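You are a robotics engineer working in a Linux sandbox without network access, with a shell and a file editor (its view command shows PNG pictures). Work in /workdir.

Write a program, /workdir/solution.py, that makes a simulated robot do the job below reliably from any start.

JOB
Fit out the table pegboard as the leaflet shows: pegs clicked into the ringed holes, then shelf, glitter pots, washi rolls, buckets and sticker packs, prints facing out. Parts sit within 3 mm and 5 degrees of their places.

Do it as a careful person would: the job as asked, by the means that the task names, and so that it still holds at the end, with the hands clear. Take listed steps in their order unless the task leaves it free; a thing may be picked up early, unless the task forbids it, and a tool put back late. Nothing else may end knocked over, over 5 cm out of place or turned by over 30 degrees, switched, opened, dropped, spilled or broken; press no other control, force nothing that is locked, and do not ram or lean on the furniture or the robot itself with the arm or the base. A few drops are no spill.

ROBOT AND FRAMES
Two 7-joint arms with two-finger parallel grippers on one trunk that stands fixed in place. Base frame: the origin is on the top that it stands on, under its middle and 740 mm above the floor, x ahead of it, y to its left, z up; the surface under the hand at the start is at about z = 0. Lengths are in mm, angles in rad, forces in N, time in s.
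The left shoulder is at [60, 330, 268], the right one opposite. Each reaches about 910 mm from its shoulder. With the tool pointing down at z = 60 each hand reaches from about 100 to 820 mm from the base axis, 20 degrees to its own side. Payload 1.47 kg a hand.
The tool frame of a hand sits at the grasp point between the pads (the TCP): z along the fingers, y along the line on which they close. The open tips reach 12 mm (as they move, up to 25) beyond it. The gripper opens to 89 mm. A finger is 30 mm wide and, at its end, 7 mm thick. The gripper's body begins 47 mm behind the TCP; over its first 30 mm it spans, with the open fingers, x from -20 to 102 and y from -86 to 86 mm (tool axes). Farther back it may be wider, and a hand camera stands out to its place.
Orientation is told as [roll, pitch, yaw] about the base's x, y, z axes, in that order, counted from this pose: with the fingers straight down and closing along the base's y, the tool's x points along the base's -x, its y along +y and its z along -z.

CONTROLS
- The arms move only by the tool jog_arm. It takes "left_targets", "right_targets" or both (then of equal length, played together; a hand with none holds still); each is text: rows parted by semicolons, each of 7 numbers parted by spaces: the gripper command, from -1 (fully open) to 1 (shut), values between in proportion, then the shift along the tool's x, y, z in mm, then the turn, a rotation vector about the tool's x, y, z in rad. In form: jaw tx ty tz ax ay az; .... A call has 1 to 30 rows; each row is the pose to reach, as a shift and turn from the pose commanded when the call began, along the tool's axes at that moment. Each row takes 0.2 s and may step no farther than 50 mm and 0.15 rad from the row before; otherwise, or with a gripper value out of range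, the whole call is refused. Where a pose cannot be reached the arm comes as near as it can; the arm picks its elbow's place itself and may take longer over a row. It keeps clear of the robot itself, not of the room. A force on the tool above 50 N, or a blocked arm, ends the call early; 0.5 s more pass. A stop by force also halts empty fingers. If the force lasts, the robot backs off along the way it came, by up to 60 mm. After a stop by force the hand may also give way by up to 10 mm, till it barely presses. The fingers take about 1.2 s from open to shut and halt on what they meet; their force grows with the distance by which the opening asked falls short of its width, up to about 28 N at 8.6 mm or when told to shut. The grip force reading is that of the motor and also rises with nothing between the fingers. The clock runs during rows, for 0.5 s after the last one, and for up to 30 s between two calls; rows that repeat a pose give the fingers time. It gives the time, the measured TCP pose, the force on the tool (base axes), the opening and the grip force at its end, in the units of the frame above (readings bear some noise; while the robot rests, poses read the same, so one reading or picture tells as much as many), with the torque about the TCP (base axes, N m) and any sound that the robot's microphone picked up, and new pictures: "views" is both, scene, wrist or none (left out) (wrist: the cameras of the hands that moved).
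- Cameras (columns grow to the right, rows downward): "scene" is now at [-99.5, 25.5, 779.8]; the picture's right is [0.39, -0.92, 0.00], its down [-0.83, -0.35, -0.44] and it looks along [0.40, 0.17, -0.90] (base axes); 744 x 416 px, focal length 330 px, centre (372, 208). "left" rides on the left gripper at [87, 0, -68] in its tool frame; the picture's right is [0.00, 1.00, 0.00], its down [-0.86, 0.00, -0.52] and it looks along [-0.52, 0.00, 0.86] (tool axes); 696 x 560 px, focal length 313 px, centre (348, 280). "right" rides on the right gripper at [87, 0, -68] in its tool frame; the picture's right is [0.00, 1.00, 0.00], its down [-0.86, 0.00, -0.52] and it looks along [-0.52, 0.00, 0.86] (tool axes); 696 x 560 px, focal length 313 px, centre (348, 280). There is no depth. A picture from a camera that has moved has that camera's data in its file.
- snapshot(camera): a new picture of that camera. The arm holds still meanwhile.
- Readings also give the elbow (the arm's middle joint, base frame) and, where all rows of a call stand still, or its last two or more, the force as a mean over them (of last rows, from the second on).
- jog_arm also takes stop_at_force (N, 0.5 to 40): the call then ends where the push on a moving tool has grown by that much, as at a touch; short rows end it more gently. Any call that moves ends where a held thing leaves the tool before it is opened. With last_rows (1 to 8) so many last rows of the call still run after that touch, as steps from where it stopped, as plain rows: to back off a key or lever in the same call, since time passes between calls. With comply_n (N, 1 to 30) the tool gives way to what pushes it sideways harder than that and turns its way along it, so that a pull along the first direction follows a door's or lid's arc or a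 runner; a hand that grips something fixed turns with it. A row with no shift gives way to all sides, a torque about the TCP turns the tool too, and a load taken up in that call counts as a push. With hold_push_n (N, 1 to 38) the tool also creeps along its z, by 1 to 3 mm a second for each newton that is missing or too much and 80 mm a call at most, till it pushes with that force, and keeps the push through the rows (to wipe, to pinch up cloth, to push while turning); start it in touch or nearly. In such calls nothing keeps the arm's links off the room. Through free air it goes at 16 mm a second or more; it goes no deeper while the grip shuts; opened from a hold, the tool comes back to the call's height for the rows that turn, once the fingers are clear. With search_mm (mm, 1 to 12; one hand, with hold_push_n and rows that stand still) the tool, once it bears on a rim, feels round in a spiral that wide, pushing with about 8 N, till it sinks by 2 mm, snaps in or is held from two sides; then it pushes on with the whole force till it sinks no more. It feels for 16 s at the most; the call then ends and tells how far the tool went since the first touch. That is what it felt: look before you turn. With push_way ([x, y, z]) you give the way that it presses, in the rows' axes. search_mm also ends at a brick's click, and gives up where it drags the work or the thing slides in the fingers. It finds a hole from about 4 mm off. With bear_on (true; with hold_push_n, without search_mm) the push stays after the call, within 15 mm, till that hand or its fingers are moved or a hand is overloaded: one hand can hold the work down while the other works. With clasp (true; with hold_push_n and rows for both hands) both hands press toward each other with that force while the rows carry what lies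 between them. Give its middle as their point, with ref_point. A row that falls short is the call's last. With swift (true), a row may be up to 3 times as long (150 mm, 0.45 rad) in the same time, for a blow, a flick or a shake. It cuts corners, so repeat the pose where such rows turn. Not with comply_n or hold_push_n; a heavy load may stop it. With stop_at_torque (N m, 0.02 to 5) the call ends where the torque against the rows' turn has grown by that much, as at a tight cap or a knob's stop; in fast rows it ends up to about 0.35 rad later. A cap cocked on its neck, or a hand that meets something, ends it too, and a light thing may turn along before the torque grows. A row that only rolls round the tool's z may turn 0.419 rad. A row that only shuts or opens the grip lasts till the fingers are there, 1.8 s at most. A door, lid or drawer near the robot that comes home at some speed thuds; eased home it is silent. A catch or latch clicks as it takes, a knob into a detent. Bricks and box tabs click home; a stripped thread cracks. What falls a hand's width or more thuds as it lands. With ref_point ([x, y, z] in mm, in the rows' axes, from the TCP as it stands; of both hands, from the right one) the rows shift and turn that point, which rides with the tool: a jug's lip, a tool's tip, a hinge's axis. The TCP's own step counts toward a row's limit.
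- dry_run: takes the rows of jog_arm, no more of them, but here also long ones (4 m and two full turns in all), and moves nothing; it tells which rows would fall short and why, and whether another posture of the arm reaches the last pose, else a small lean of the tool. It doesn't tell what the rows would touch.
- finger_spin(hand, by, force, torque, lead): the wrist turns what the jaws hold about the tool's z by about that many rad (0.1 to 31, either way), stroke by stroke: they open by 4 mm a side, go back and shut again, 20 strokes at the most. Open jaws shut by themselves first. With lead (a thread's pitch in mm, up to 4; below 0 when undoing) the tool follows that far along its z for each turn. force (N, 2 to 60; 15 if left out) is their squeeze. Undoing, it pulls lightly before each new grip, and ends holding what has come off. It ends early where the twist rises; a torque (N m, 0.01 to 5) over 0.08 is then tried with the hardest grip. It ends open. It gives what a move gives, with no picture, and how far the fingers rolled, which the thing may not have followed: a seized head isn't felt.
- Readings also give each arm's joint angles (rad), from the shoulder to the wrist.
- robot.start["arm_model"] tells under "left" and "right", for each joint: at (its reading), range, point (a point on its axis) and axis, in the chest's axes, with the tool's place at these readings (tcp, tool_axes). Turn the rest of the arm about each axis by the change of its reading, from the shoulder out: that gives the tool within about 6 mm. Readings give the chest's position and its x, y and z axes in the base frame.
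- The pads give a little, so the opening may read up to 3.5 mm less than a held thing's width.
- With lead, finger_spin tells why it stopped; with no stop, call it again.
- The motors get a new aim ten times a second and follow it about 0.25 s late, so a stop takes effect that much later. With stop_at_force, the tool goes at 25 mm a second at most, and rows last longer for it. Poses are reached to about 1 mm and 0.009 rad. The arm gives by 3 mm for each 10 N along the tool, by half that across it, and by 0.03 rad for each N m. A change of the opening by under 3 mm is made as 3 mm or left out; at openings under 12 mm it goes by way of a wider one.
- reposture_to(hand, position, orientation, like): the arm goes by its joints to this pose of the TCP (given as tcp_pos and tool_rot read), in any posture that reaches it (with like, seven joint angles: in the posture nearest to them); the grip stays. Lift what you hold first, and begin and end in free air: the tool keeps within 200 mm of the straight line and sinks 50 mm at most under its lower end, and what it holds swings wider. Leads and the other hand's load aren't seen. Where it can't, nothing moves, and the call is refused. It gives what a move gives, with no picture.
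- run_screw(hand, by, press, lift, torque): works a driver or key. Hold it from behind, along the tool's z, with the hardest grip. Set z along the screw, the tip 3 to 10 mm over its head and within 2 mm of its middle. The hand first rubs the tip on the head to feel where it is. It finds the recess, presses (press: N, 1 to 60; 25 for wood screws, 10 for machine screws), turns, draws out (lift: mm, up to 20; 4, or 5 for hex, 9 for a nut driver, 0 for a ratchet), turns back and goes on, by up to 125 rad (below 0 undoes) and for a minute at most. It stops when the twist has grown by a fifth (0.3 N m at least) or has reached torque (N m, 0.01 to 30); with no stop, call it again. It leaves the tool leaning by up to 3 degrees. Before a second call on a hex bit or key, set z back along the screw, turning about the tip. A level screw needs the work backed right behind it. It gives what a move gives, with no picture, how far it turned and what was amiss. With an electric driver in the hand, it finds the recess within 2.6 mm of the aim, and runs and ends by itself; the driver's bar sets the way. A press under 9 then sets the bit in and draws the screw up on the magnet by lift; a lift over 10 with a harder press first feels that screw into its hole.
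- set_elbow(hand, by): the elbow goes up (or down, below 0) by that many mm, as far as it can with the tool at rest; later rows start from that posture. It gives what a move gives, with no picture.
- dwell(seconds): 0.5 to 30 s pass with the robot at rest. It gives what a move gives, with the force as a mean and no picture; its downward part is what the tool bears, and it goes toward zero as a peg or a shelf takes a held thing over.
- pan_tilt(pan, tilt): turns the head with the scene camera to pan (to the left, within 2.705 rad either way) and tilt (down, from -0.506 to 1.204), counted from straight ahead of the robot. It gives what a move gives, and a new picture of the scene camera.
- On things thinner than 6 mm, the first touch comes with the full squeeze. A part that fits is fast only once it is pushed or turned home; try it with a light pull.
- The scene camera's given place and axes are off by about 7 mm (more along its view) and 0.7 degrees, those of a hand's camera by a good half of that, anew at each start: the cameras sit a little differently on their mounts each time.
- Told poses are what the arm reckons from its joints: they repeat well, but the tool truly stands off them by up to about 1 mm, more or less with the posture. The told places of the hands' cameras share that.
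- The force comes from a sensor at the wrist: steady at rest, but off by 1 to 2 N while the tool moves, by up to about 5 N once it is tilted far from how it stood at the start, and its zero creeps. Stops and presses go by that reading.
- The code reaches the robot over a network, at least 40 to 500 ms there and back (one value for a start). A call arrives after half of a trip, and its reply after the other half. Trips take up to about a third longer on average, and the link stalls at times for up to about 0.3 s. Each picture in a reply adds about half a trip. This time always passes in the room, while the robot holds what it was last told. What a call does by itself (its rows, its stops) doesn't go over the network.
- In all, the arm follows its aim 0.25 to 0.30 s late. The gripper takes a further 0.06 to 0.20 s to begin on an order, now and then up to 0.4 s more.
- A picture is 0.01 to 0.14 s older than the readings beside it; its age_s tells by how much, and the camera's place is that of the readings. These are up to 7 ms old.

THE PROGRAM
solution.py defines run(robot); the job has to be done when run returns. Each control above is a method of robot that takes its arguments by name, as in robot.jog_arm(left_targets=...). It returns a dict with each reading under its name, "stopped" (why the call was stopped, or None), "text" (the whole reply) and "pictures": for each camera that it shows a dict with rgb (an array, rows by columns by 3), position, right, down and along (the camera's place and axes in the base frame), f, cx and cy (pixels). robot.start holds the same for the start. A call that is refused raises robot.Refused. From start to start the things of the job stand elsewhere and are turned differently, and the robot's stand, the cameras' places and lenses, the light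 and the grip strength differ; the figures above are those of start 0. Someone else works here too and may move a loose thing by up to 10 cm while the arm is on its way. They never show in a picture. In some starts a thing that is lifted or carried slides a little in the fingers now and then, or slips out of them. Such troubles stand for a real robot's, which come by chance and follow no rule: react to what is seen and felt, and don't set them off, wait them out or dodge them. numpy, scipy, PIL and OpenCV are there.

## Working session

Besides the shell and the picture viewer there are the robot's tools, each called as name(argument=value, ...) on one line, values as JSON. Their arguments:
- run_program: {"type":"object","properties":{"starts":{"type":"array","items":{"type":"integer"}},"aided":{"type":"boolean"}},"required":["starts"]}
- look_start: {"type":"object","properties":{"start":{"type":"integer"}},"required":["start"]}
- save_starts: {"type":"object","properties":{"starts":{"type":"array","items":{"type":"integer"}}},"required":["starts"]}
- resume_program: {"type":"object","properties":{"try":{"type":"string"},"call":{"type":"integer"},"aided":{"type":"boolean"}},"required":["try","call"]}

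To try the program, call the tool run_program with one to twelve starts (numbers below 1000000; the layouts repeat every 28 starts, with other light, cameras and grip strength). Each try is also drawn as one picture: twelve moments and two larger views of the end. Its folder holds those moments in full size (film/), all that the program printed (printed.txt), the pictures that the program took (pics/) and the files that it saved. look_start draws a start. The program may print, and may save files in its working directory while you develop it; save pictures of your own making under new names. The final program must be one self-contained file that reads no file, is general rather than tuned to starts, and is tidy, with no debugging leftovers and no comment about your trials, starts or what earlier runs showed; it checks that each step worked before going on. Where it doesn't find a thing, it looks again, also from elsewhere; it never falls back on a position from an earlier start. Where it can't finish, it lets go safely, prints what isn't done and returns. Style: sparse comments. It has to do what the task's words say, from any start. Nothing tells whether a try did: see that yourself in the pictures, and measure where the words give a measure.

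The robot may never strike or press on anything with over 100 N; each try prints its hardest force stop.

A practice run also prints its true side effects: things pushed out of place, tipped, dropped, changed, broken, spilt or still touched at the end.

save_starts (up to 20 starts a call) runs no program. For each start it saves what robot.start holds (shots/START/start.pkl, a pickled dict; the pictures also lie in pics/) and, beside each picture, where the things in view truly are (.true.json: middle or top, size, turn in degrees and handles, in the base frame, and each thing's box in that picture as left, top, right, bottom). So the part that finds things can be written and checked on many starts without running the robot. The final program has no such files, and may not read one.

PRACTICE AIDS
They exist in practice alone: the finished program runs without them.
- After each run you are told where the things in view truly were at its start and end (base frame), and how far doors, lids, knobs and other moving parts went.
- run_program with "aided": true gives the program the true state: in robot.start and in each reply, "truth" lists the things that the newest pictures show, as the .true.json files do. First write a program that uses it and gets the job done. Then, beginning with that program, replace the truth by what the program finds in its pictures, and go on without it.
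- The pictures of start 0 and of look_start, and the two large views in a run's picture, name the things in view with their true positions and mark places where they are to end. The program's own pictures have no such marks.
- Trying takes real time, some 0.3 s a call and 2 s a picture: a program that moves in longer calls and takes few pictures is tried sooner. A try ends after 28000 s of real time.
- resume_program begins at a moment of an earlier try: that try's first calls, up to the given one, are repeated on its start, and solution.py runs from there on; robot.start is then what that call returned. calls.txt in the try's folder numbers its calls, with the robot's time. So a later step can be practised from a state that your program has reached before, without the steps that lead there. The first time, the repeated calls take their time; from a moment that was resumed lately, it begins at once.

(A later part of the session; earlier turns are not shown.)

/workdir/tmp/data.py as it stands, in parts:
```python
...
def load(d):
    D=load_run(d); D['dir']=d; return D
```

run_program(starts=[273,274,275,276,277,278,279,280,281,282])

```text
start 273: the program ran to its end; ended at 1880 s after 869 calls; force stops 0; side effects: none; picture: runs/034_start273/film.png
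truly, at the start (base frame, mm): pot shelf middle [237.0, 340.0, 18.0], turned 69.0 degrees; gold glitter pot middle [406.0, 163.0, 28.0], turned 123.0 degrees; pink glitter pot middle [330.0, 376.0, 28.0], turned 170.0 degrees; blue glitter pot middle [308.0, 327.0, 28.0], turned -68.0 degrees; black dotted washi roll middle [278.0, -145.0, 14.0], turned 9.0 degrees; pink dotted washi roll middle [66.0, -133.0, 8.0], turned 81.0 degrees; teal dotted washi roll middle [248.0, -221.0, 14.0], turned 24.0 degrees; teal mini bucket middle [362.0, -324.0, 54.0], turned 45.0 degrees; red mini bucket middle [357.0, -192.0, 54.0], turned 141.0 degrees; star sticker pack middle [445.0, -295.0, 53.0], turned -90.0 degrees; dot sticker pack middle [445.0, -185.0, 53.0], turned -90.0 degrees; beech peg middle [366.0, 368.0, 49.0], turned 72.0 degrees; beech peg middle [353.0, 325.0, 49.0], turned 72.0 degrees; beech peg middle [339.0, 282.0, 49.0], turned 72.0 degrees; beech peg middle [409.0, 354.0, 49.0], turned 72.0 degrees; beech peg middle [395.0, 311.0, 49.0], turned 72.0 degrees
truly, at the end (base frame, mm): pot shelf middle [544.0, 170.0, 248.0], turned 90.0 degrees; gold glitter pot middle [544.0, 228.0, 273.0], turned 36.0 degrees; pink glitter pot middle [543.0, 170.0, 273.0], turned 4.0 degrees; blue glitter pot middle [543.0, 109.0, 273.0], turned 95.0 degrees; black dotted washi roll middle [543.0, 240.0, 91.0], turned -90.0 degrees; pink dotted washi roll middle [542.0, 171.0, 91.0], turned 91.0 degrees; teal dotted washi roll middle [542.0, 100.0, 91.0], turned -92.0 degrees; teal mini bucket middle [531.0, -40.0, 131.0], turned 90.0 degrees; red mini bucket middle [530.0, -181.0, 131.0], turned -90.0 degrees; star sticker pack middle [546.0, -41.0, 274.0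], turned -90.0 degrees; dot sticker pack middle [545.0, -179.0, 274.0], turned -90.0 degrees; beech peg middle [551.0, 100.0, 100.0], turned 92.0 degrees; beech peg middle [551.0, 170.0, 100.0], turned 91.0 degrees; beech peg middle [551.0, 240.0, 100.0], turned 91.0 degrees; beech peg middle [551.0, 240.0, 239.0], turned -90.0 degrees; beech peg middle [551.0, -180.0, 170.0], turned 90.0 degrees

start 274: the program ran to its end; ended at 1959 s after 852 calls; force stops 0; side effects: none; picture: runs/034_start274/film.png
truly, at the start (base frame, mm): pot shelf middle [94.0, 565.0, 15.0], turned 56.0 degrees; gold glitter pot middle [383.0, 575.0, 28.0], turned 105.0 degrees; pink glitter pot middle [268.0, 526.0, 28.0], turned -130.0 degrees; blue glitter pot middle [328.0, 589.0, 28.0], turned 6.0 degrees; black dotted washi roll middle [61.0, 210.0, 8.0], turned -166.0 degrees; pink dotted washi roll middle [208.0, 193.0, 14.0], turned 90.0 degrees; teal dotted washi roll middle [108.0, 11.0, 8.0], turned -5.0 degrees; teal mini bucket middle [328.0, 65.0, 54.0], turned 28.0 degrees; red mini bucket middle [292.0, 147.0, 54.0], turned -179.0 degrees; star sticker pack middle [396.0, 61.0, 53.0], turned -90.0 degrees; dot sticker pack middle [396.0, 171.0, 53.0], turned -90.0 degrees; beech peg middle [249.0, 710.0, 49.0], turned 105.0 degrees; beech peg middle [260.0, 667.0, 49.0], turned 105.0 degrees; beech peg middle [272.0, 623.0, 49.0], turned 105.0 degrees; beech peg middle [292.0, 722.0, 49.0], turned 105.0 degrees; beech peg middle [304.0, 678.0, 49.0], turned 105.0 degrees
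truly, at the end (base frame, mm): pot shelf middle [494.0, 520.0, 248.0], turned 90.0 degrees; gold glitter pot middle [494.0, 580.0, 273.0], turned 133.0 degrees; pink glitter pot middle [493.0, 520.0, 273.0], turned -28.0 degrees; blue glitter pot middle [493.0, 460.0, 273.0], turned 65.0 degrees; black dotted washi roll middle [493.0, 590.0, 90.0], turned -88.0 degrees; pink dotted washi roll middle [493.0, 519.0, 91.0], turned 92.0 degrees; teal dotted washi roll middle [492.0, 450.0, 91.0], turned 91.0 degrees; teal mini bucket middle [481.0, 311.0, 130.0], turned -90.0 degrees; red mini bucket middle [480.0, 170.0, 131.0], turned 90.0 degrees; star sticker pack middle [495.0, 311.0, 274.0], turned -90.0 degrees; dot sticker pack middle [495.0, 170.0, 274.0], turned -91.0 degrees; beech peg middle [501.0, 450.0, 100.0], turned -90.0 degrees; beech peg middle [501.0, 520.0, 100.0], turned 91.0 degrees; beech peg middle [501.0, 590.0, 100.0], turned 90.0 degrees; beech peg middle [501.0, 590.0, 239.0], turned -85.0 degrees; beech peg middle [501.0, 170.0, 169.0], turned -89.0 degrees

start 275: the program ran to its end; ended at 2613 s after 1047 calls; force stops 0; side effects: pb peg7 on the floor; picture: runs/034_start275/film.png
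truly, at the start (base frame, mm): pot shelf middle [174.0, 558.0, 15.0], turned 37.0 degrees; gold glitter pot middle [310.0, 670.0, 28.0], turned 136.0 degrees; pink glitter pot middle [330.0, 474.0, 28.0], turned 175.0 degrees; blue glitter pot middle [386.0, 511.0, 28.0], turned -170.0 degrees; black dotted washi roll middle [133.0, 85.0, 8.0], turned -173.0 degrees; pink dotted washi roll middle [134.0, 193.0, 8.0], turned -143.0 degrees; teal dotted washi roll middle [272.0, -19.0, 14.0], turned 117.0 degrees; teal mini bucket middle [395.0, 53.0, 54.0], turned 71.0 degrees; red mini bucket middle [358.0, 171.0, 54.0], turned 70.0 degrees; star sticker pack middle [449.0, 16.0, 53.0], turned -91.0 degrees; dot sticker pack middle [451.0, 126.0, 53.0], turned -91.0 degrees; beech peg middle [352.0, 660.0, 49.0], turned 87.0 degrees; beech peg middle [350.0, 615.0, 49.0], turned 87.0 degrees; beech peg middle [347.0, 570.0, 49.0], turned 87.0 degrees; beech peg middle [397.0, 657.0, 49.0], turned 87.0 degrees; beech peg middle [395.0, 612.0, 49.0], turned 87.0 degrees
truly, at the end (base frame, mm): pot shelf middle [542.0, 471.0, 248.0], turned -90.0 degrees; gold glitter pot middle [540.0, 531.0, 272.0], turned 152.0 degrees; pink glitter pot middle [541.0, 471.0, 272.0], turned -63.0 degrees; blue glitter pot middle [542.0, 411.0, 272.0], turned -89.0 degrees; black dotted washi roll middle [542.0, 540.0, 91.0], turned -91.0 degrees; pink dotted washi roll middle [542.0, 470.0, 91.0], turned -88.0 degrees; teal dotted washi roll middle [543.0, 400.0, 90.0], turned 90.0 degrees; teal mini bucket middle [531.0, 260.0, 129.0], turned 91.0 degrees; red mini bucket middle [532.0, 120.0, 131.0], turned 89.0 degrees; star sticker pack middle [334.0, 321.0, 2.0], turned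 0.0 degrees; dot sticker pack middle [544.0, 119.0, 274.0], turned -90.0 degrees; beech peg middle [551.0, 401.0, 100.0], turned -176.0 degrees; beech peg middle [551.0, 470.0, 100.0], turned -90.0 degrees; beech peg middle [550.0, 540.0, 100.0], turned -90.0 degrees; beech peg middle [550.0, 540.0, 239.0], turned -86.0 degrees; beech peg middle [551.0, 120.0, 170.0], turned -90.0 degrees
Not done: peg 8 (the hands can't get at it).
Not done: star pack (what it rests on is not in place).

start 276: the program ran to its end; ended at 1958 s after 854 calls; force stops 0; side effects: none; picture: runs/034_start276/film.png
truly, at the start (base frame, mm): pot shelf middle [106.0, 686.0, 15.0], turned 128.0 degrees; gold glitter pot middle [371.0, 513.0, 28.0], turned 132.0 degrees; pink glitter pot middle [261.0, 573.0, 28.0], turned -137.0 degrees; blue glitter pot middle [300.0, 517.0, 28.0], turned 74.0 degrees; black dotted washi roll middle [99.0, 215.0, 8.0], turned -133.0 degrees; pink dotted washi roll middle [219.0, 137.0, 14.0], turned -168.0 degrees; teal dotted washi roll middle [26.0, 131.0, 8.0], turned -87.0 degrees; teal mini bucket middle [279.0, 20.0, 54.0], turned -160.0 degrees; red mini bucket middle [291.0, 212.0, 54.0], turned 109.0 degrees; star sticker pack middle [395.0, 55.0, 53.0], turned -90.0 degrees; dot sticker pack middle [395.0, 165.0, 53.0], turned -90.0 degrees; beech peg middle [284.0, 718.0, 49.0], turned 87.0 degrees; beech peg middle [282.0, 673.0, 49.0], turned 87.0 degrees; beech peg middle [279.0, 628.0, 49.0], turned 87.0 degrees; beech peg middle [329.0, 715.0, 49.0], turned 87.0 degrees; beech peg middle [327.0, 670.0, 49.0], turned 87.0 degrees
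truly, at the end (base frame, mm): pot shelf middle [494.0, 520.0, 248.0], turned 90.0 degrees; gold glitter pot middle [494.0, 580.0, 273.0], turned 128.0 degrees; pink glitter pot middle [495.0, 520.0, 273.0], turned -41.0 degrees; blue glitter pot middle [495.0, 461.0, 273.0], turned 176.0 degrees; black dotted washi roll middle [493.0, 590.0, 91.0], turned -89.0 degrees; pink dotted washi roll middle [492.0, 521.0, 91.0], turned -90.0 degrees; teal dotted washi roll middle [493.0, 451.0, 91.0], turned -88.0 degrees; teal mini bucket middle [480.0, 310.0, 130.0], turned -90.0 degrees; red mini bucket middle [480.0, 169.0, 130.0], turned 90.0 degrees; star sticker pack middle [495.0, 311.0, 275.0], turned -90.0 degrees; dot sticker pack middle [495.0, 171.0, 274.0], turned -90.0 degrees; beech peg middle [501.0, 450.0, 100.0], turned -90.0 degrees; beech peg middle [501.0, 520.0, 100.0], turned 88.0 degrees; beech peg middle [501.0, 590.0, 100.0], turned 90.0 degrees; beech peg middle [501.0, 590.0, 239.0], turned -83.0 degrees; beech peg middle [501.0, 170.0, 169.0], turned -84.0 degrees

start 277: the program ran to its end; ended at 2455 s after 1013 calls; force stops 0; side effects: none; picture: runs/034_start277/film.png
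truly, at the start (base frame, mm): pot shelf middle [187.0, 509.0, 16.0], turned 137.0 degrees; gold glitter pot middle [408.0, 330.0, 28.0], turned 88.0 degrees; pink glitter pot middle [278.0, 347.0, 28.0], turned -80.0 degrees; blue glitter pot middle [349.0, 332.0, 28.0], turned 88.0 degrees; black dotted washi roll middle [92.0, -44.0, 8.0], turned 146.0 degrees; pink dotted washi roll middle [197.0, -43.0, 14.0], turned 179.0 degrees; teal dotted washi roll middle [218.0, -209.0, 14.0], turned -35.0 degrees; teal mini bucket middle [292.0, -195.0, 54.0], turned -90.0 degrees; red mini bucket middle [305.0, -65.0, 54.0], turned -81.0 degrees; star sticker pack middle [395.0, -195.0, 53.0], turned -90.0 degrees; dot sticker pack middle [395.0, -85.0, 53.0], turned -90.0 degrees; beech peg middle [320.0, 499.0, 49.0], turned 87.0 degrees; beech peg middle [318.0, 454.0, 49.0], turned 87.0 degrees; beech peg middle [316.0, 409.0, 49.0], turned 87.0 degrees; beech peg middle [365.0, 497.0, 49.0], turned 87.0 degrees; beech peg middle [363.0, 452.0, 49.0], turned 87.0 degrees
truly, at the end (base frame, mm): pot shelf middle [494.0, 270.0, 248.0], turned 90.0 degrees; gold glitter pot middle [494.0, 330.0, 273.0], turned 167.0 degrees; pink glitter pot middle [494.0, 269.0, 273.0], turned 72.0 degrees; blue glitter pot middle [492.0, 209.0, 272.0], turned -134.0 degrees; black dotted washi roll middle [493.0, 340.0, 90.0], turned 88.0 degrees; pink dotted washi roll middle [493.0, 270.0, 90.0], turned 91.0 degrees; teal dotted washi roll middle [492.0, 200.0, 91.0], turned 87.0 degrees; teal mini bucket middle [481.0, 59.0, 130.0], turned -90.0 degrees; red mini bucket middle [482.0, -81.0, 130.0], turned -90.0 degrees; star sticker pack middle [496.0, 60.0, 274.0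], turned -91.0 degrees; dot sticker pack middle [496.0, -80.0, 274.0], turned -91.0 degrees; beech peg middle [501.0, 200.0, 100.0], turned -90.0 degrees; beech peg middle [501.0, 270.0, 100.0], turned -90.0 degrees; beech peg middle [501.0, 340.0, 100.0], turned 90.0 degrees; beech peg middle [500.0, -80.0, 169.0], turned 91.0 degrees; beech peg middle [501.0, 60.0, 169.0], turned -91.0 degrees

start 278: the program ran to its end; ended at 1668 s after 728 calls; force stops 0; side effects: none; picture: runs/034_start278/film.png
truly, at the start (base frame, mm): pot shelf middle [211.0, 182.0, 15.0], turned -165.0 degrees; gold glitter pot middle [406.0, 197.0, 28.0], turned -5.0 degrees; pink glitter pot middle [320.0, 339.0, 28.0], turned 177.0 degrees; blue glitter pot middle [346.0, 206.0, 28.0], turned 30.0 degrees; black dotted washi roll middle [74.0, -182.0, 8.0], turned -140.0 degrees; pink dotted washi roll middle [263.0, -162.0, 14.0], turned 90.0 degrees; teal dotted washi roll middle [177.0, -130.0, 8.0], turned -103.0 degrees; teal mini bucket middle [368.0, -268.0, 54.0], turned 83.0 degrees; red mini bucket middle [348.0, -184.0, 54.0], turned -90.0 degrees; star sticker pack middle [451.0, -293.0, 53.0], turned -90.0 degrees; dot sticker pack middle [450.0, -183.0, 53.0], turned -90.0 degrees; beech peg middle [354.0, 382.0, 49.0], turned 90.0 degrees; beech peg middle [354.0, 337.0, 49.0], turned 90.0 degrees; beech peg middle [353.0, 292.0, 49.0], turned 90.0 degrees; beech peg middle [399.0, 381.0, 49.0], turned 90.0 degrees; beech peg middle [399.0, 336.0, 49.0], turned 90.0 degrees
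truly, at the end (base frame, mm): pot shelf middle [543.0, 171.0, 248.0], turned 90.0 degrees; gold glitter pot middle [543.0, 230.0, 273.0], turned 11.0 degrees; pink glitter pot middle [543.0, 170.0, 273.0], turned 13.0 degrees; blue glitter pot middle [542.0, 110.0, 273.0], turned -89.0 degrees; black dotted washi roll middle [542.0, 240.0, 90.0], turned 90.0 degrees; pink dotted washi roll middle [542.0, 169.0, 90.0], turned -94.0 degrees; teal dotted washi roll middle [542.0, 100.0, 91.0], turned -89.0 degrees; teal mini bucket middle [531.0, -40.0, 130.0], turned 89.0 degrees; red mini bucket middle [532.0, -180.0, 131.0], turned -90.0 degrees; star sticker pack middle [546.0, -39.0, 274.0], turned -91.0 degrees; dot sticker pack middle [545.0, -179.0, 274.0], turned -89.0 degrees; beech peg middle [551.0, 100.0, 100.0], turned 92.0 degrees; beech peg middle [551.0, 170.0, 100.0], turned 93.0 degrees; beech peg middle [551.0, 240.0, 100.0], turned 90.0 degrees; beech peg middle [550.0, 240.0, 239.0], turned -91.0 degrees; beech peg middle [551.0, -180.0, 170.0], turned 90.0 degrees

start 279: the program ran to its end; ended at 2227 s after 904 calls; force stops 0; side effects: none; picture: runs/034_start279/film.png
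truly, at the start (base frame, mm): pot shelf middle [263.0, 167.0, 18.0], turned -80.0 degrees; gold glitter pot middle [468.0, 127.0, 28.0], turned 100.0 degrees; pink glitter pot middle [324.0, 159.0, 28.0], turned -158.0 degrees; blue glitter pot middle [421.0, 136.0, 28.0], turned -74.0 degrees; black dotted washi roll middle [126.0, -249.0, 8.0], turned -160.0 degrees; pink dotted washi roll middle [275.0, -252.0, 14.0], turned 10.0 degrees; teal dotted washi roll middle [232.0, -365.0, 14.0], turned 46.0 degrees; teal mini bucket middle [326.0, -361.0, 54.0], turned -165.0 degrees; red mini bucket middle [342.0, -285.0, 54.0], turned -90.0 degrees; star sticker pack middle [445.0, -395.0, 53.0], turned -90.0 degrees; dot sticker pack middle [445.0, -285.0, 53.0], turned -90.0 degrees; beech peg middle [345.0, 273.0, 49.0], turned 100.0 degrees; beech peg middle [353.0, 229.0, 49.0], turned 100.0 degrees; beech peg middle [361.0, 184.0, 49.0], turned 100.0 degrees; beech peg middle [389.0, 281.0, 49.0], turned 100.0 degrees; beech peg middle [397.0, 237.0, 49.0], turned 100.0 degrees
truly, at the end (base frame, mm): pot shelf middle [543.0, 70.0, 248.0], turned -90.0 degrees; gold glitter pot middle [544.0, 129.0, 273.0], turned 101.0 degrees; pink glitter pot middle [543.0, 70.0, 272.0], turned 169.0 degrees; blue glitter pot middle [544.0, 10.0, 272.0], turned -81.0 degrees; black dotted washi roll middle [542.0, 140.0, 90.0], turned 88.0 degrees; pink dotted washi roll middle [541.0, 71.0, 90.0], turned -89.0 degrees; teal dotted washi roll middle [544.0, 1.0, 91.0], turned 93.0 degrees; teal mini bucket middle [531.0, -140.0, 131.0], turned 91.0 degrees; red mini bucket middle [531.0, -281.0, 130.0], turned -90.0 degrees; star sticker pack middle [545.0, -140.0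, 275.0], turned -90.0 degrees; dot sticker pack middle [545.0, -279.0, 275.0], turned -90.0 degrees; beech peg middle [551.0, 1.0, 100.0], turned -90.0 degrees; beech peg middle [551.0, 70.0, 99.0], turned -88.0 degrees; beech peg middle [551.0, 140.0, 100.0], turned 50.0 degrees; beech peg middle [551.0, 140.0, 239.0], turned -93.0 degrees; beech peg middle [551.0, -280.0, 169.0], turned -89.0 degrees

start 280: the program ran to its end; ended at 1601 s after 714 calls; force stops 0; side effects: none; picture: runs/034_start280/film.png
truly, at the start (base frame, mm): pot shelf middle [266.0, 529.0, 15.0], turned -96.0 degrees; gold glitter pot middle [403.0, 341.0, 28.0], turned -8.0 degrees; pink glitter pot middle [329.0, 371.0, 28.0], turned 72.0 degrees; blue glitter pot middle [390.0, 299.0, 28.0], turned -10.0 degrees; black dotted washi roll middle [64.0, -211.0, 8.0], turned 40.0 degrees; pink dotted washi roll middle [248.0, -98.0, 14.0], turned 157.0 degrees; teal dotted washi roll middle [140.0, -7.0, 8.0], turned 154.0 degrees; teal mini bucket middle [349.0, -174.0, 54.0], turned 39.0 degrees; red mini bucket middle [370.0, -44.0, 54.0], turned 90.0 degrees; star sticker pack middle [445.0, -195.0, 53.0], turned -90.0 degrees; dot sticker pack middle [445.0, -85.0, 53.0], turned -90.0 degrees; beech peg middle [377.0, 497.0, 49.0], turned 82.0 degrees; beech peg middle [371.0, 452.0, 49.0], turned 82.0 degrees; beech peg middle [365.0, 408.0, 49.0], turned 82.0 degrees; beech peg middle [421.0, 491.0, 49.0], turned 82.0 degrees; beech peg middle [416.0, 446.0, 49.0], turned 82.0 degrees
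truly, at the end (base frame, mm): pot shelf middle [543.0, 270.0, 248.0], turned -90.0 degrees; gold glitter pot middle [544.0, 329.0, 273.0], turned 95.0 degrees; pink glitter pot middle [543.0, 270.0, 273.0], turned 177.0 degrees; blue glitter pot middle [544.0, 210.0, 273.0], turned 80.0 degrees; black dotted washi roll middle [543.0, 339.0, 91.0], turned -90.0 degrees; pink dotted washi roll middle [543.0, 270.0, 91.0], turned 90.0 degrees; teal dotted washi roll middle [544.0, 200.0, 91.0], turned 91.0 degrees; teal mini bucket middle [531.0, 59.0, 130.0], turned 91.0 degrees; red mini bucket middle [531.0, -81.0, 131.0], turned 90.0 degrees; star sticker pack middle [545.0, 60.0, 274.0], turned -90.0 degrees; dot sticker pack middle [546.0, -80.0, 274.0], turned -89.0 degrees; beech peg middle [551.0, 200.0, 100.0], turned -91.0 degrees; beech peg middle [551.0, 270.0, 100.0], turned -89.0 degrees; beech peg middle [551.0, 340.0, 100.0], turned -90.0 degrees; beech peg middle [551.0, 340.0, 239.0], turned -93.0 degrees; beech peg middle [551.0, -80.0, 169.0], turned -93.0 degrees

start 281: the program ran to its end; ended at 1815 s after 863 calls; force stops 0; side effects: none; picture: runs/034_start281/film.png
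truly, at the start (base frame, mm): pot shelf middle [216.0, 476.0, 15.0], turned -168.0 degrees; gold glitter pot middle [499.0, 265.0, 22.0], turned -165.0 degrees; pink glitter pot middle [335.0, 325.0, 28.0], turned 90.0 degrees; blue glitter pot middle [443.0, 350.0, 28.0], turned -141.0 degrees; black dotted washi roll middle [181.0, -233.0, 8.0], turned 152.0 degrees; pink dotted washi roll middle [109.0, -118.0, 8.0], turned 42.0 degrees; teal dotted washi roll middle [265.0, -127.0, 14.0], turned 24.0 degrees; teal mini bucket middle [326.0, -236.0, 54.0], turned -68.0 degrees; red mini bucket middle [358.0, -91.0, 54.0], turned -54.0 degrees; star sticker pack middle [445.0, -195.0, 53.0], turned -90.0 degrees; dot sticker pack middle [445.0, -85.0, 53.0], turned -90.0 degrees; beech peg middle [360.0, 490.0, 49.0], turned 90.0 degrees; beech peg middle [360.0, 445.0, 49.0], turned 90.0 degrees; beech peg middle [360.0, 400.0, 49.0], turned 90.0 degrees; beech peg middle [405.0, 490.0, 49.0], turned 90.0 degrees; beech peg middle [405.0, 445.0, 49.0], turned 90.0 degrees
truly, at the end (base frame, mm): pot shelf middle [543.0, 270.0, 248.0], turned -91.0 degrees; gold glitter pot middle [544.0, 330.0, 273.0], turned -154.0 degrees; pink glitter pot middle [543.0, 270.0, 272.0], turned -79.0 degrees; blue glitter pot middle [541.0, 210.0, 272.0], turned 143.0 degrees; black dotted washi roll middle [543.0, 341.0, 91.0], turned 90.0 degrees; pink dotted washi roll middle [543.0, 270.0, 91.0], turned -90.0 degrees; teal dotted washi roll middle [544.0, 200.0, 91.0], turned 52.0 degrees; teal mini bucket middle [530.0, 58.0, 131.0], turned -89.0 degrees; red mini bucket middle [531.0, -79.0, 130.0], turned -90.0 degrees; star sticker pack middle [546.0, 59.0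, 274.0], turned -91.0 degrees; dot sticker pack middle [546.0, -79.0, 274.0], turned -90.0 degrees; beech peg middle [551.0, 200.0, 100.0], turned 111.0 degrees; beech peg middle [551.0, 270.0, 100.0], turned -90.0 degrees; beech peg middle [551.0, 340.0, 100.0], turned 90.0 degrees; beech peg middle [551.0, -80.0, 169.0], turned 92.0 degrees; beech peg middle [551.0, 60.0, 170.0], turned 90.0 degrees

start 282: the program ran to its end; ended at 1997 s after 806 calls; force stops 0; side effects: none; picture: runs/034_start282/film.png
truly, at the start (base frame, mm): pot shelf middle [202.0, 104.0, 15.0], turned 20.0 degrees; gold glitter pot middle [450.0, 115.0, 28.0], turned 90.0 degrees; pink glitter pot middle [310.0, 237.0, 28.0], turned 2.0 degrees; blue glitter pot middle [390.0, 115.0, 28.0], turned 90.0 degrees; black dotted washi roll middle [280.0, -360.0, 14.0], turned -146.0 degrees; pink dotted washi roll middle [153.0, -228.0, 8.0], turned -68.0 degrees; teal mini bucket middle [366.0, -443.0, 54.0], turned 167.0 degrees; red mini bucket middle [345.0, -242.0, 54.0], turned 26.0 degrees; star sticker pack middle [445.0, -395.0, 53.0], turned -90.0 degrees; dot sticker pack middle [445.0, -285.0, 53.0], turned -90.0 degrees; beech peg middle [354.0, 279.0, 49.0], turned 90.0 degrees; beech peg middle [355.0, 234.0, 49.0], turned 90.0 degrees; beech peg middle [355.0, 189.0, 49.0], turned 90.0 degrees; beech peg middle [399.0, 280.0, 49.0], turned 90.0 degrees; beech peg middle [400.0, 235.0, 49.0], turned 90.0 degrees; beech peg middle [400.0, 190.0, 49.0], turned 90.0 degrees
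truly, at the end (base frame, mm): pot shelf middle [544.0, 71.0, 248.0], turned 89.0 degrees; gold glitter pot middle [545.0, 130.0, 273.0], turned 96.0 degrees; pink glitter pot middle [544.0, 71.0, 273.0], turned -28.0 degrees; blue glitter pot middle [543.0, 12.0, 273.0], turned 107.0 degrees; black dotted washi roll middle [543.0, 140.0, 90.0], turned 69.0 degrees; pink dotted washi roll middle [542.0, 71.0, 91.0], turned -91.0 degrees; teal dotted washi roll middle [543.0, 0.0, 91.0], turned 89.0 degrees; teal mini bucket middle [530.0, -141.0, 130.0], turned 91.0 degrees; red mini bucket middle [530.0, -280.0, 130.0], turned 89.0 degrees; star sticker pack middle [545.0, -139.0, 274.0], turned -90.0 degrees; dot sticker pack middle [545.0, -280.0, 274.0], turned -91.0 degrees; beech peg middle [551.0, 0.0, 100.0], turned 90.0 degrees; beech peg middle [551.0, 70.0, 100.0], turned 90.0 degrees; beech peg middle [551.0, 140.0, 100.0], turned 91.0 degrees; beech peg middle [551.0, 140.0, 239.0], turned 96.0 degrees; beech peg middle [551.0, -280.0, 169.0], turned -89.0 degrees
```

```bash
cd /workdir; ls runs/034_start275 runs/034_start275/film; cat runs/034_start275/printed.txt | tail -5; wc -l runs/034_start275/calls.txt; head -5 runs/034_start275/calls.txt | cut -c1-300; grep -n 'left the tool\|thud\|heard' runs/034_start275/calls.txt | cut -c1-260 | head -40
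```

```text
runs/034_start275:
calls.txt
film
film.png
pics
printed.txt
solution.py

runs/034_start275/film:
00_0s.png
01_58s.png
02_138s.png
03_225s.png
04_356s.png
05_560s.png
06_928s.png
07_1171s.png
08_1453s.png
09_1794s.png
10_2220s.png
11_2613s.png
Not done: peg 8 (the hands can't get at it).
Not done: star pack (what it rests on is not in place).
1046 runs/034_start275/calls.txt
1 3.6 s jog_arm
2 4.8 s reposture_to
3 7.0 s jog_arm
4 8.4 s reposture_to
5 10.6 s jog_arm
```

View /workdir/runs/034_start275/film.png

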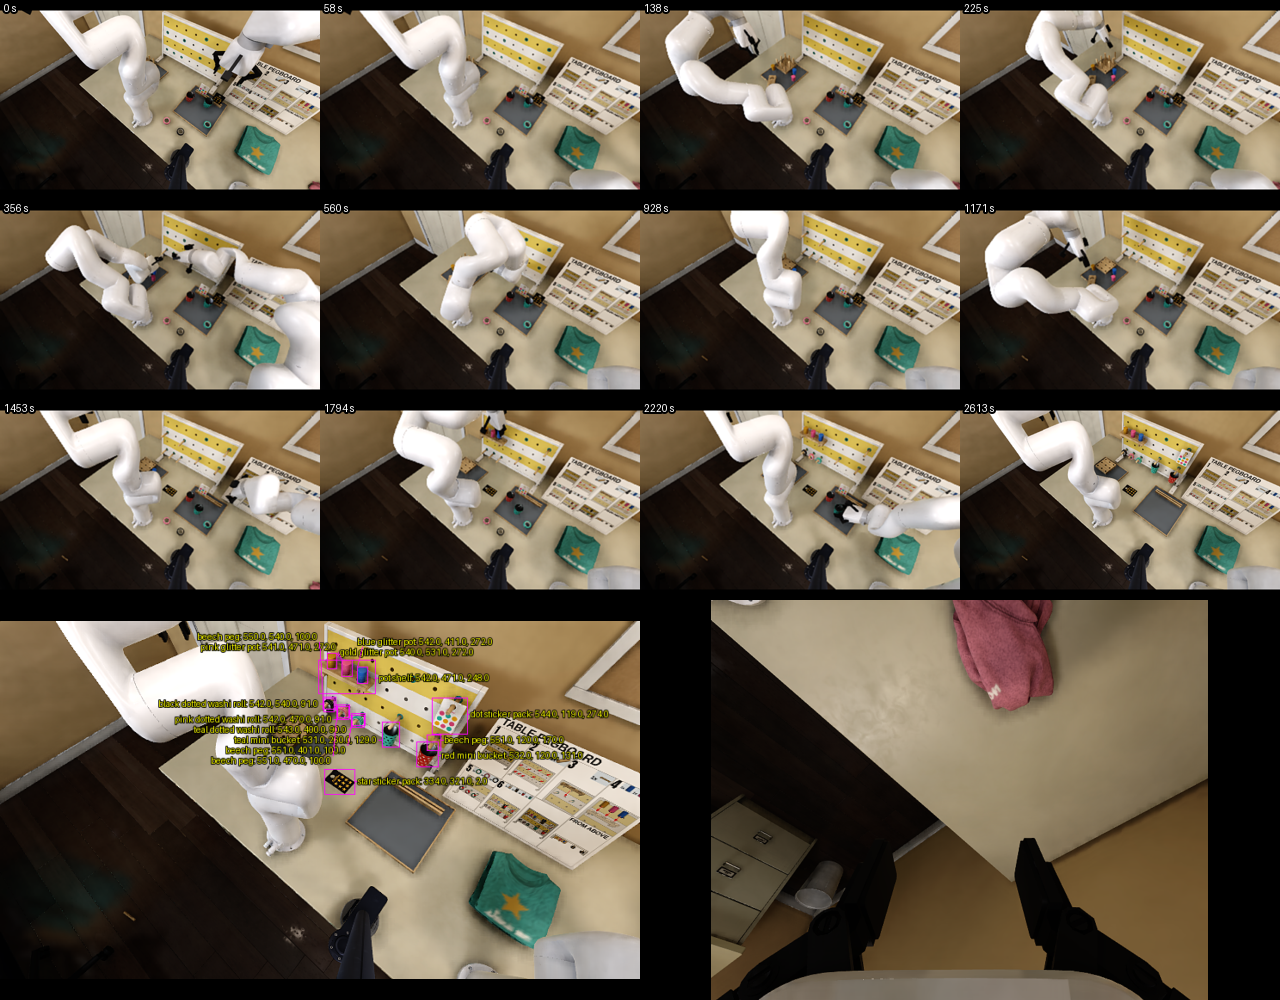

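```bash
cd /workdir && cat > tmp/ends.py <<'EOF'
import sys,glob,cv2,numpy as np,json
run=sys.argv[1]; starts=sys.argv[2].split(',') if len(sys.argv)>2 else None
tiles=[]
for d in sorted(glob.glob(f'runs/{run}_start*')):
    s=d.split('start')[1]
    if starts and s not in starts: continue
    fs=sorted(glob.glob(d+'/pics/*.png')+glob.glob(d+'/pics/*.jpg'),key=lambda f:int(f.split('/')[-1].split('_')[0]))
    for f in (fs[-4],fs[-1]):
        im=cv2.imread(f); j=json.load(open(f.rsplit('.',1)[0]+'.json'))
        c=j.get('camera',j)
        r,dn=np.array(c['right']),np.array(c['down'])
        ang=np.degrees(np.arctan2(-r[2],-dn[2]))
        M=cv2.getRotationMatrix2D((348,215),-ang,1.15); M[:,2]+=(210-348,160-215)
        im=cv2.warpAffine(im,M,(420,320))
        cv2.putText(im,s,(4,18),0,0.6,(0,0,255),2); tiles.append(im)
while len(tiles)%4: tiles.append(tiles[0]*0)
cv2.imwrite('tmp/m0.png',np.vstack([np.hstack(tiles[i:i+4]) for i in range(0,len(tiles),4)]))
EOF
ls runs/034_start273/pics | tail -4; cat runs/034_start273/pics/$(ls runs/034_start273/pics | grep json | tail -1) | head -c 600; python tmp/ends.py 034 273,274,276,277,278,279
```

```text
924_right.json
924_right.png
928_right.json
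928_right.png
{"position": [332.4, -324.9, 332.2], "right": [-0.3002, 0.6977, 0.6504], "down": [0.5545, -0.4272, 0.7141], "along": [0.7762, 0.5751, -0.2587], "f": 313.2, "cx": 348.0, "cy": 280.0, "age_s": 0.095}
```

View /workdir/tmp/m0.png

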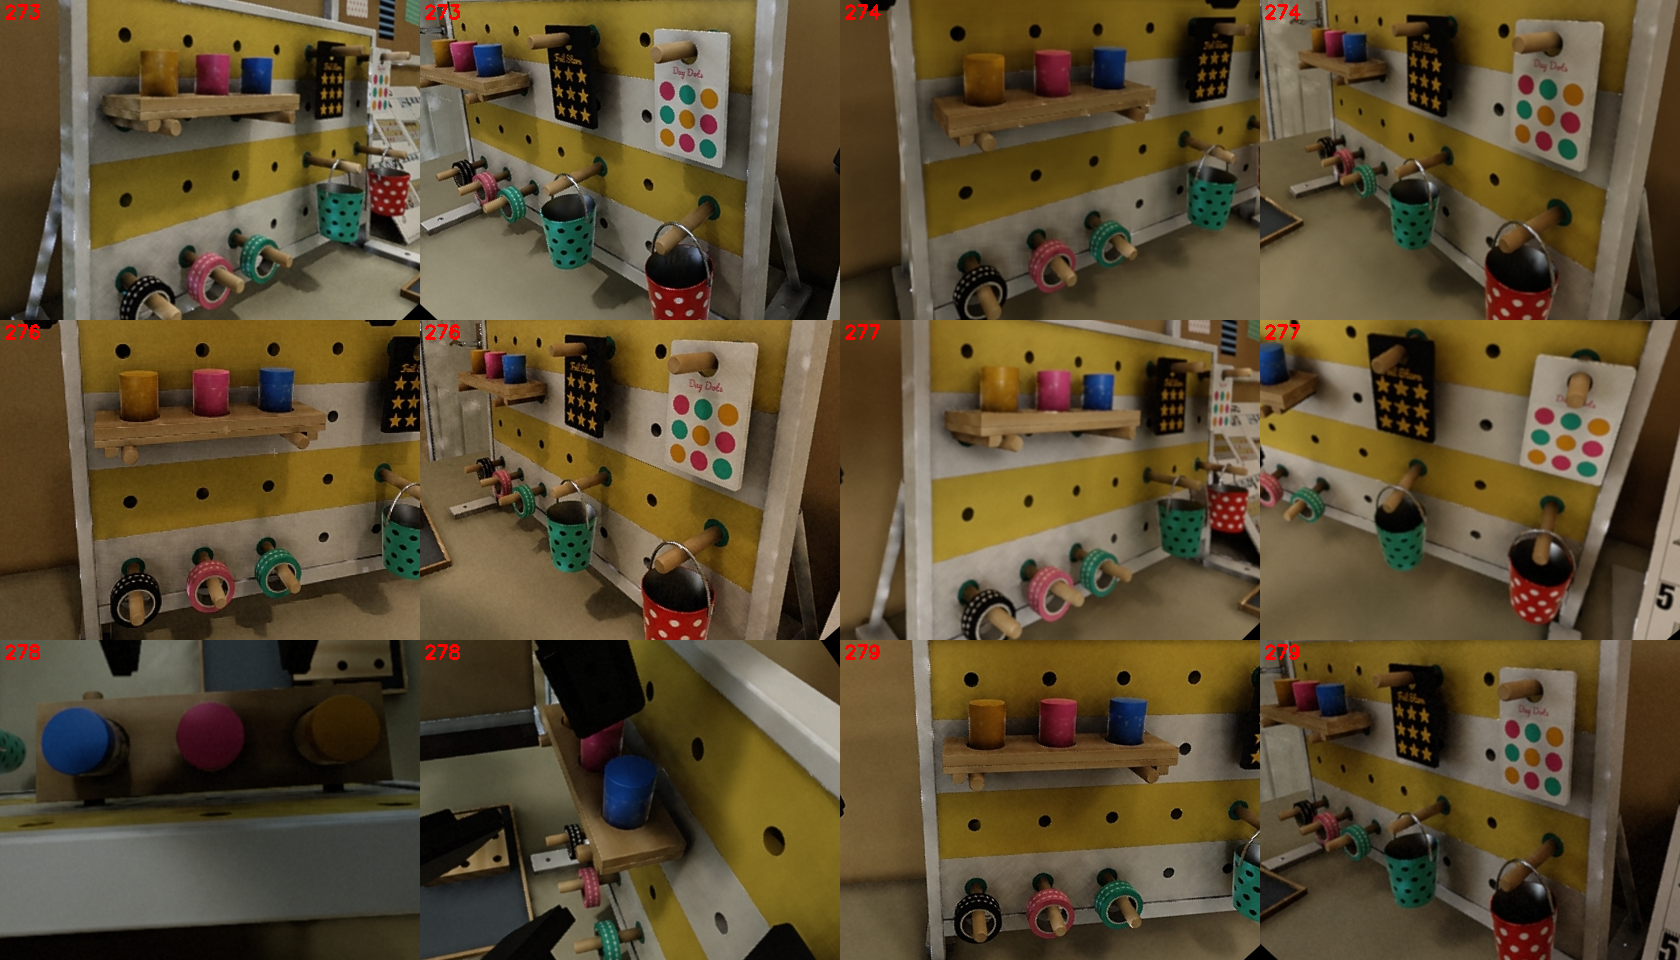

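```bash
cd /workdir && python tmp/ends.py 034 280,281,282 && cat tmp/endpos.py | head -30
```

```text
import sys,glob,pickle,numpy as np,collections
sys.path.insert(0,'tmp'); from lib import *
import lib,__main__
np.set_printoptions(suppress=True,precision=1,linewidth=170)
G={'shelf':(32,1,249),'gold':(32,1-60/70,273.5),'pink glit':(32,1,273.5),'blue':(32,1+60/70,273.5),'black':(32.5,0,91.2),'pink dot':(32.5,1,91.2),'teal dot':(32.5,2,91.2),'teal mini':(44.3,4,131),'red':(44.3,6,131),'star':(29.7,4,274.5),'dot st':(29.7,6,274.5)}
for R in sys.argv[1:]:
    E=collections.defaultdict(list)
    for d in sorted(glob.glob(f'runs/{R}_start*')):
        try: D=pickle.load(open(d+'/shots.pkl','rb'))
        except Exception as e: continue
        b=D['board'][:3,3]; face=round((b[0]-575)/50)*50+575; yc=round((b[1]-30)/50)*50+30
        T={}
        for s in D['shots']:
            for t in s['truth'] or []: T[t['name']]=t
        for k,(o,c,z) in G.items():
            t=[t for n,t in T.items() if k in n][0]; e=np.array(t['centre'])-(face-o,yc+(3-c)*70,z)
            if norm(e)<12: E[k].append(np.r_[e,t['tilt'] if np.isscalar(t['tilt']) else 0])
    print(R)
    for k,v in E.items():
        v=np.array(v); print(f'  {k:10}',len(v),'mean',v.mean(0),'sd',v.std(0),'norms',np.sort(norm(v[:,:3],axis=1))[-3:],'x',v[:,0] if k in('shelf','gold','blue') else '')
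```

View /workdir/tmp/m0.png

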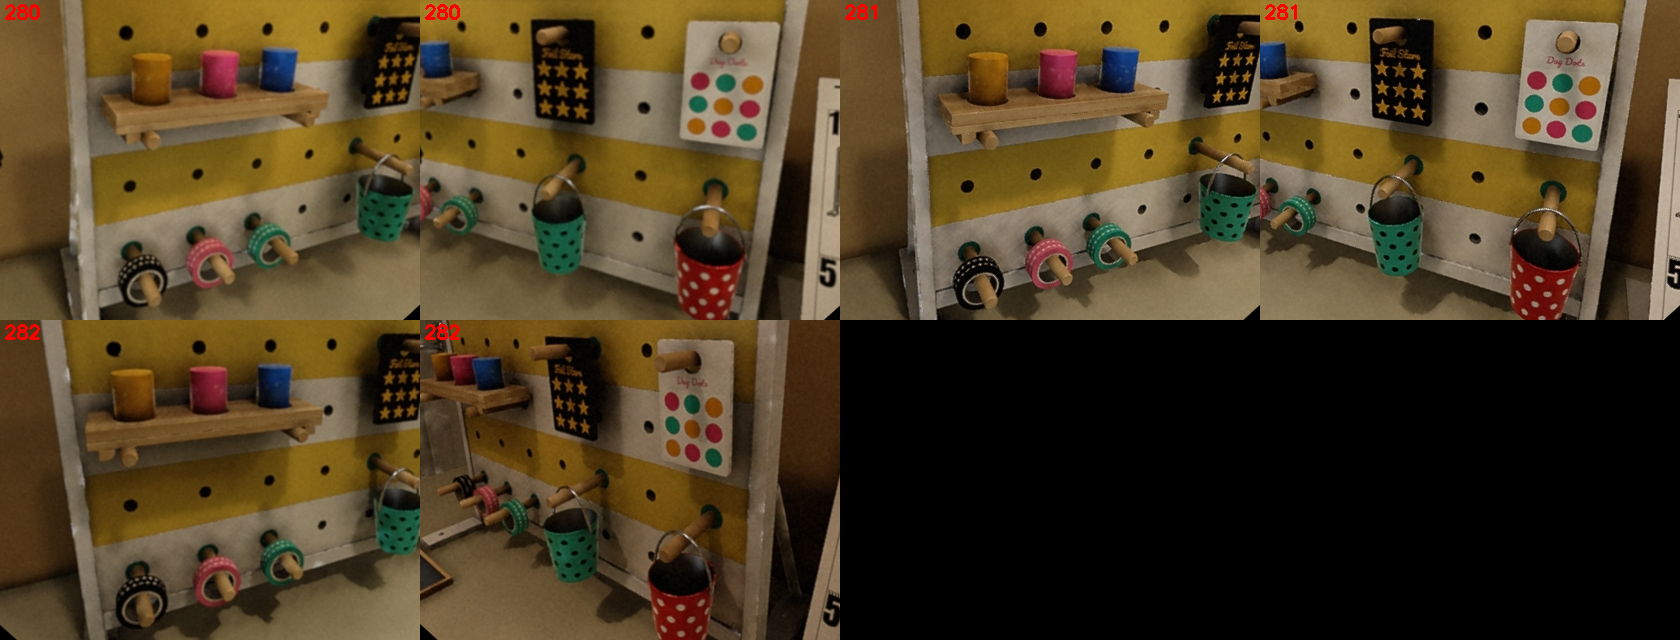

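```bash
cd /workdir && python - <<'EOF'
import glob,json
calls=[l.split() for l in open('runs/034_start275/calls.txt')]
fs=sorted(glob.glob('runs/034_start275/pics/*.json'),key=lambda f:int(f.split('/')[-1].split('_')[0]))
print(len(fs))
for i,c in enumerate(calls):
    if 640<float(c[1])<930: print(c[0],c[1],c[3][:4],end=' | ')
print()
for f in fs[28:56]:
    j=json.load(open(f)); print(f.split('/')[-1],j['position'],j['along'])
EOF
```

```text
164
254 643.1 jog_ | 255 644.3 jog_ | 256 649.7 jog_ | 257 651.5 jog_ | 258 653.5 jog_ | 259 661.6 jog_ | 260 664.4 jog_ | 261 665.4 jog_ | 262 671.9 jog_ | 263 673.5 repo | 264 677.1 jog_ | 265 678.3 dwel | 266 678.6 snap | 267 682.8 jog_ | 268 684.0 jog_ | 269 686.0 jog_ | 270 688.4 jog_ | 271 690.2 jog_ | 272 693.6 jog_ | 273 695.2 repo | 274 698.8 jog_ | 275 700.4 repo | 276 702.6 jog_ | 277 703.8 dwel | 278 704.1 snap | 279 706.7 jog_ | 280 707.9 jog_ | 281 712.4 jog_ | 282 714.2 jog_ | 283 716.2 jog_ | 284 718.0 jog_ | 285 723.1 jog_ | 286 724.4 dwel | 287 724.6 snap | 288 728.9 jog_ | 289 730.1 jog_ | 290 732.1 jog_ | 291 734.5 jog_ | 292 736.3 jog_ | 293 741.5 jog_ | 294 742.7 dwel | 295 742.9 snap | 296 745.6 jog_ | 297 746.8 jog_ | 298 753.0 jog_ | 299 754.9 jog_ | 300 756.9 jog_ | 301 758.3 jog_ | 302 763.7 jog_ | 303 765.0 dwel | 304 765.2 snap | 305 769.5 jog_ | 306 770.7 jog_ | 307 772.7 jog_ | 308 775.0 jog_ | 309 776.9 jog_ | 310 781.7 jog_ | 311 783.4 dwel | 312 786.8 jog_ | 313 789.0 jog_ | 314 790.2 dwel | 315 790.4 snap | 316 794.1 jog_ | 317 795.4 dwel | 318 795.6 snap | 319 812.3 jog_ | 320 813.6 dwel | 321 813.9 snap | 322 821.2 jog_ | 323 822.4 dwel | 324 822.7 snap | 325 829.7 jog_ | 326 831.0 dwel | 327 831.2 snap | 328 847.6 jog_ | 329 848.8 dwel | 330 849.1 snap | 331 861.3 jog_ | 332 862.6 dwel | 333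 862.9 snap | 334 873.2 jog_ | 335 874.4 dwel | 336 874.6 snap | 337 879.4 jog_ | 338 880.7 dwel | 339 880.9 snap | 340 891.9 jog_ | 341 896.1 jog_ | 342 897.4 dwel | 343 897.7 snap | 344 906.9 jog_ | 345 908.2 dwel | 346 908.5 snap | 347 915.1 jog_ | 348 916.3 dwel | 349 916.6 snap | 350 927.8 jog_ | 351 928.8 jog_ | 
198_left.json [463.9, 499.2, 209.6] [0.404, -0.2357, -0.8838]
201_left.json [463.9, 499.2, 209.6] [0.404, -0.2357, -0.8838]
208_right.json [347.2, 302.7, 149.1] [0.7693, 0.6358, -0.0629]
228_left.json [202.8, 706.5, 144.0] [0.8727, -0.2774, -0.4019]
239_left.json [465.1, 509.0, 130.3] [0.4083, -0.8819, -0.2355]
251_left.json [359.7, 720.3, 144.6] [0.1966, -0.8919, -0.4072]
263_left.json [464.0, 147.9, 170.3] [0.4056, 0.914, 0.002]
277_left.json [365.1, 751.4, 172.0] [0.1697, -0.8104, -0.5608]
289_left.json [445.2, 26.4, 225.0] [0.5599, 0.7176, -0.4143]
291_left.json [445.2, 26.4, 224.9] [0.5598, 0.7176, -0.4143]
295_right.json [416.8, 95.3, 384.1] [0.5234, -0.0062, -0.8521]
309_left.json [534.9, 687.7, 171.2] [-0.8095, -0.1754, -0.5603]
322_left.json [444.3, 617.5, 162.8] [0.5557, -0.5878, 0.5879]
331_left.json [404.1, 718.7, 144.6] [0.1945, -0.8944, -0.4027]
340_left.json [463.9, 498.2, 183.7] [0.3961, -0.7955, 0.4585]
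349_left.json [446.9, 751.6, 171.0] [-0.0455, -0.8284, -0.5583]
361_left.json [400.0, 666.7, 357.0] [0.1697, -0.2078, -0.9633]
364_left.json [237.3, 792.7, 243.9] [0.6606, -0.5453, -0.5159]
367_left.json [418.4, 745.7, 221.2] [-0.1422, -0.4775, -0.8671]
371_left.json [271.6, 667.2, 179.4] [0.7443, 0.143, -0.6523]
374_left.json [27.1, 811.8, 306.3] [0.5256, 0.297, -0.7972]
377_left.json [382.0, 386.2, 306.2] [0.1483, -0.5413, -0.8277]
380_left.json [247.7, 514.2, 307.1] [-0.2753, -0.1457, -0.9503]
384_left.json [197.9, 405.1, 242.3] [-0.1023, -0.2239, -0.9693]
387_left.json [56.4, 494.9, 201.8] [0.3854, -0.3727, -0.8441]
391_left.json [465.6, 25.6, 305.5] [0.2801, -0.1441, -0.9491]
394_left.json [447.8, 52.7, 260.4] [0.1144, -0.4831, -0.8681]
397_left.json [413.0, -142.7, 221.0] [0.2486, 0.7143, -0.6542]
```

```bash
cd /workdir && export OMP_NUM_THREADS=1 && timeout 300 python tmp/endpos.py 031 033 2>&1 | cut -c1-220; cat parts/45_kinds.py | sed -n '1,186p' | grep -n -i 'shelf\|POT' | cut -c1-220
```

```text
031
  shelf      10 mean [ 1.2  0.1 -1.   1.8] sd [0.6 0.5 0.  0.4] norms [2.2 2.4 2.4] x [1. 1. 1. 1. 1. 2. 1. 0. 2. 2.]
  gold       10 mean [ 1.4  0.  -0.7  1.8] sd [0.9 1.1 0.4 0.4] norms [2.5 2.7 3.6] x [2. 0. 2. 1. 1. 2. 1. 0. 2. 3.]
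  pink glit  10 mean [ 0.9  0.1 -0.7 19.4] sd [ 0.7  0.9  0.4 52.9] norms [2.3 2.5 2.7] x 
  blue       10 mean [ 0.8 -0.1 -0.7  1.8] sd [0.7 0.8 0.4 0.4] norms [2.1 2.1 2.7] x [ 1.  0.  1.  1.  1.  1.  1. -1.  1.  2.]
  black      10 mean [ 0.1  0.2 -0.3 90.1] sd [0.7 0.6 0.3 0.3] norms [1.1 1.5 1.6] x 
  pink dot   10 mean [-0.5  0.7 -0.4 90.1] sd [0.  0.6 0.4 0.3] norms [1.6 1.6 2.1] x 
  teal dot   10 mean [ 0.3  0.3 -0.6 90.2] sd [0.7 0.6 0.5 0.4] norms [1.6 1.8 1.9] x 
  teal mini  10 mean [ 0.4 -0.1 -0.7  0.9] sd [0.3 0.8 0.5 0.7] norms [1.4 1.4 2.3] x 
  red        10 mean [ 0.2 -0.4 -0.3  1.6] sd [0.7 0.7 0.5 0.9] norms [1.3 1.4 1.6] x 
  star       10 mean [ 0.5  0.5 -0.4  1.4] sd [0.6 0.5 0.3 0.5] norms [1.3 1.3 2. ] x 
  dot st     10 mean [ 0.1  0.4 -0.2  1.1] sd [0.7 0.5 0.5 0.5] norms [1.3 1.3 1.7] x 
033
  shelf      10 mean [ 0.5  0.  -1.   1.9] sd [0.5 0.9 0.  0.3] norms [1.7 1.7 2.2] x [0. 1. 0. 1. 0. 0. 0. 1. 1. 1.]
  gold       10 mean [ 0.7 -0.1 -0.6  1.9] sd [0.9 1.3 0.3 0.3] norms [2.3 2.3 2.3] x [ 0.  1.  0.  2.  1. -1.  1.  0.  1.  2.]
  pink glit  9 mean [ 0.7 -0.1 -0.8  2. ] sd [0.8 0.9 0.5 0. ] norms [2.1 2.3 2.3] x 
  blue       8 mean [ 0.5 -0.5 -1.   1.9] sd [1.1 1.5 0.5 0.3] norms [2.5 2.9 3.5] x [-1.  1. -1.  0.  0.  2.  2.  1.]
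106:POT = Kind(
119:POT_SEAM = np.array([[15 * heading(a * DEG) + z * Z for a in range(-50, 51, 2)] for z in np.arange(8.5, 14.1, 0.5)])
120:POT_END = np.array([[(x / 2, y / 2, 22) for x in range(-18, 19)] for y in range(-18, 19)])
168:SHELF = Kind(
```

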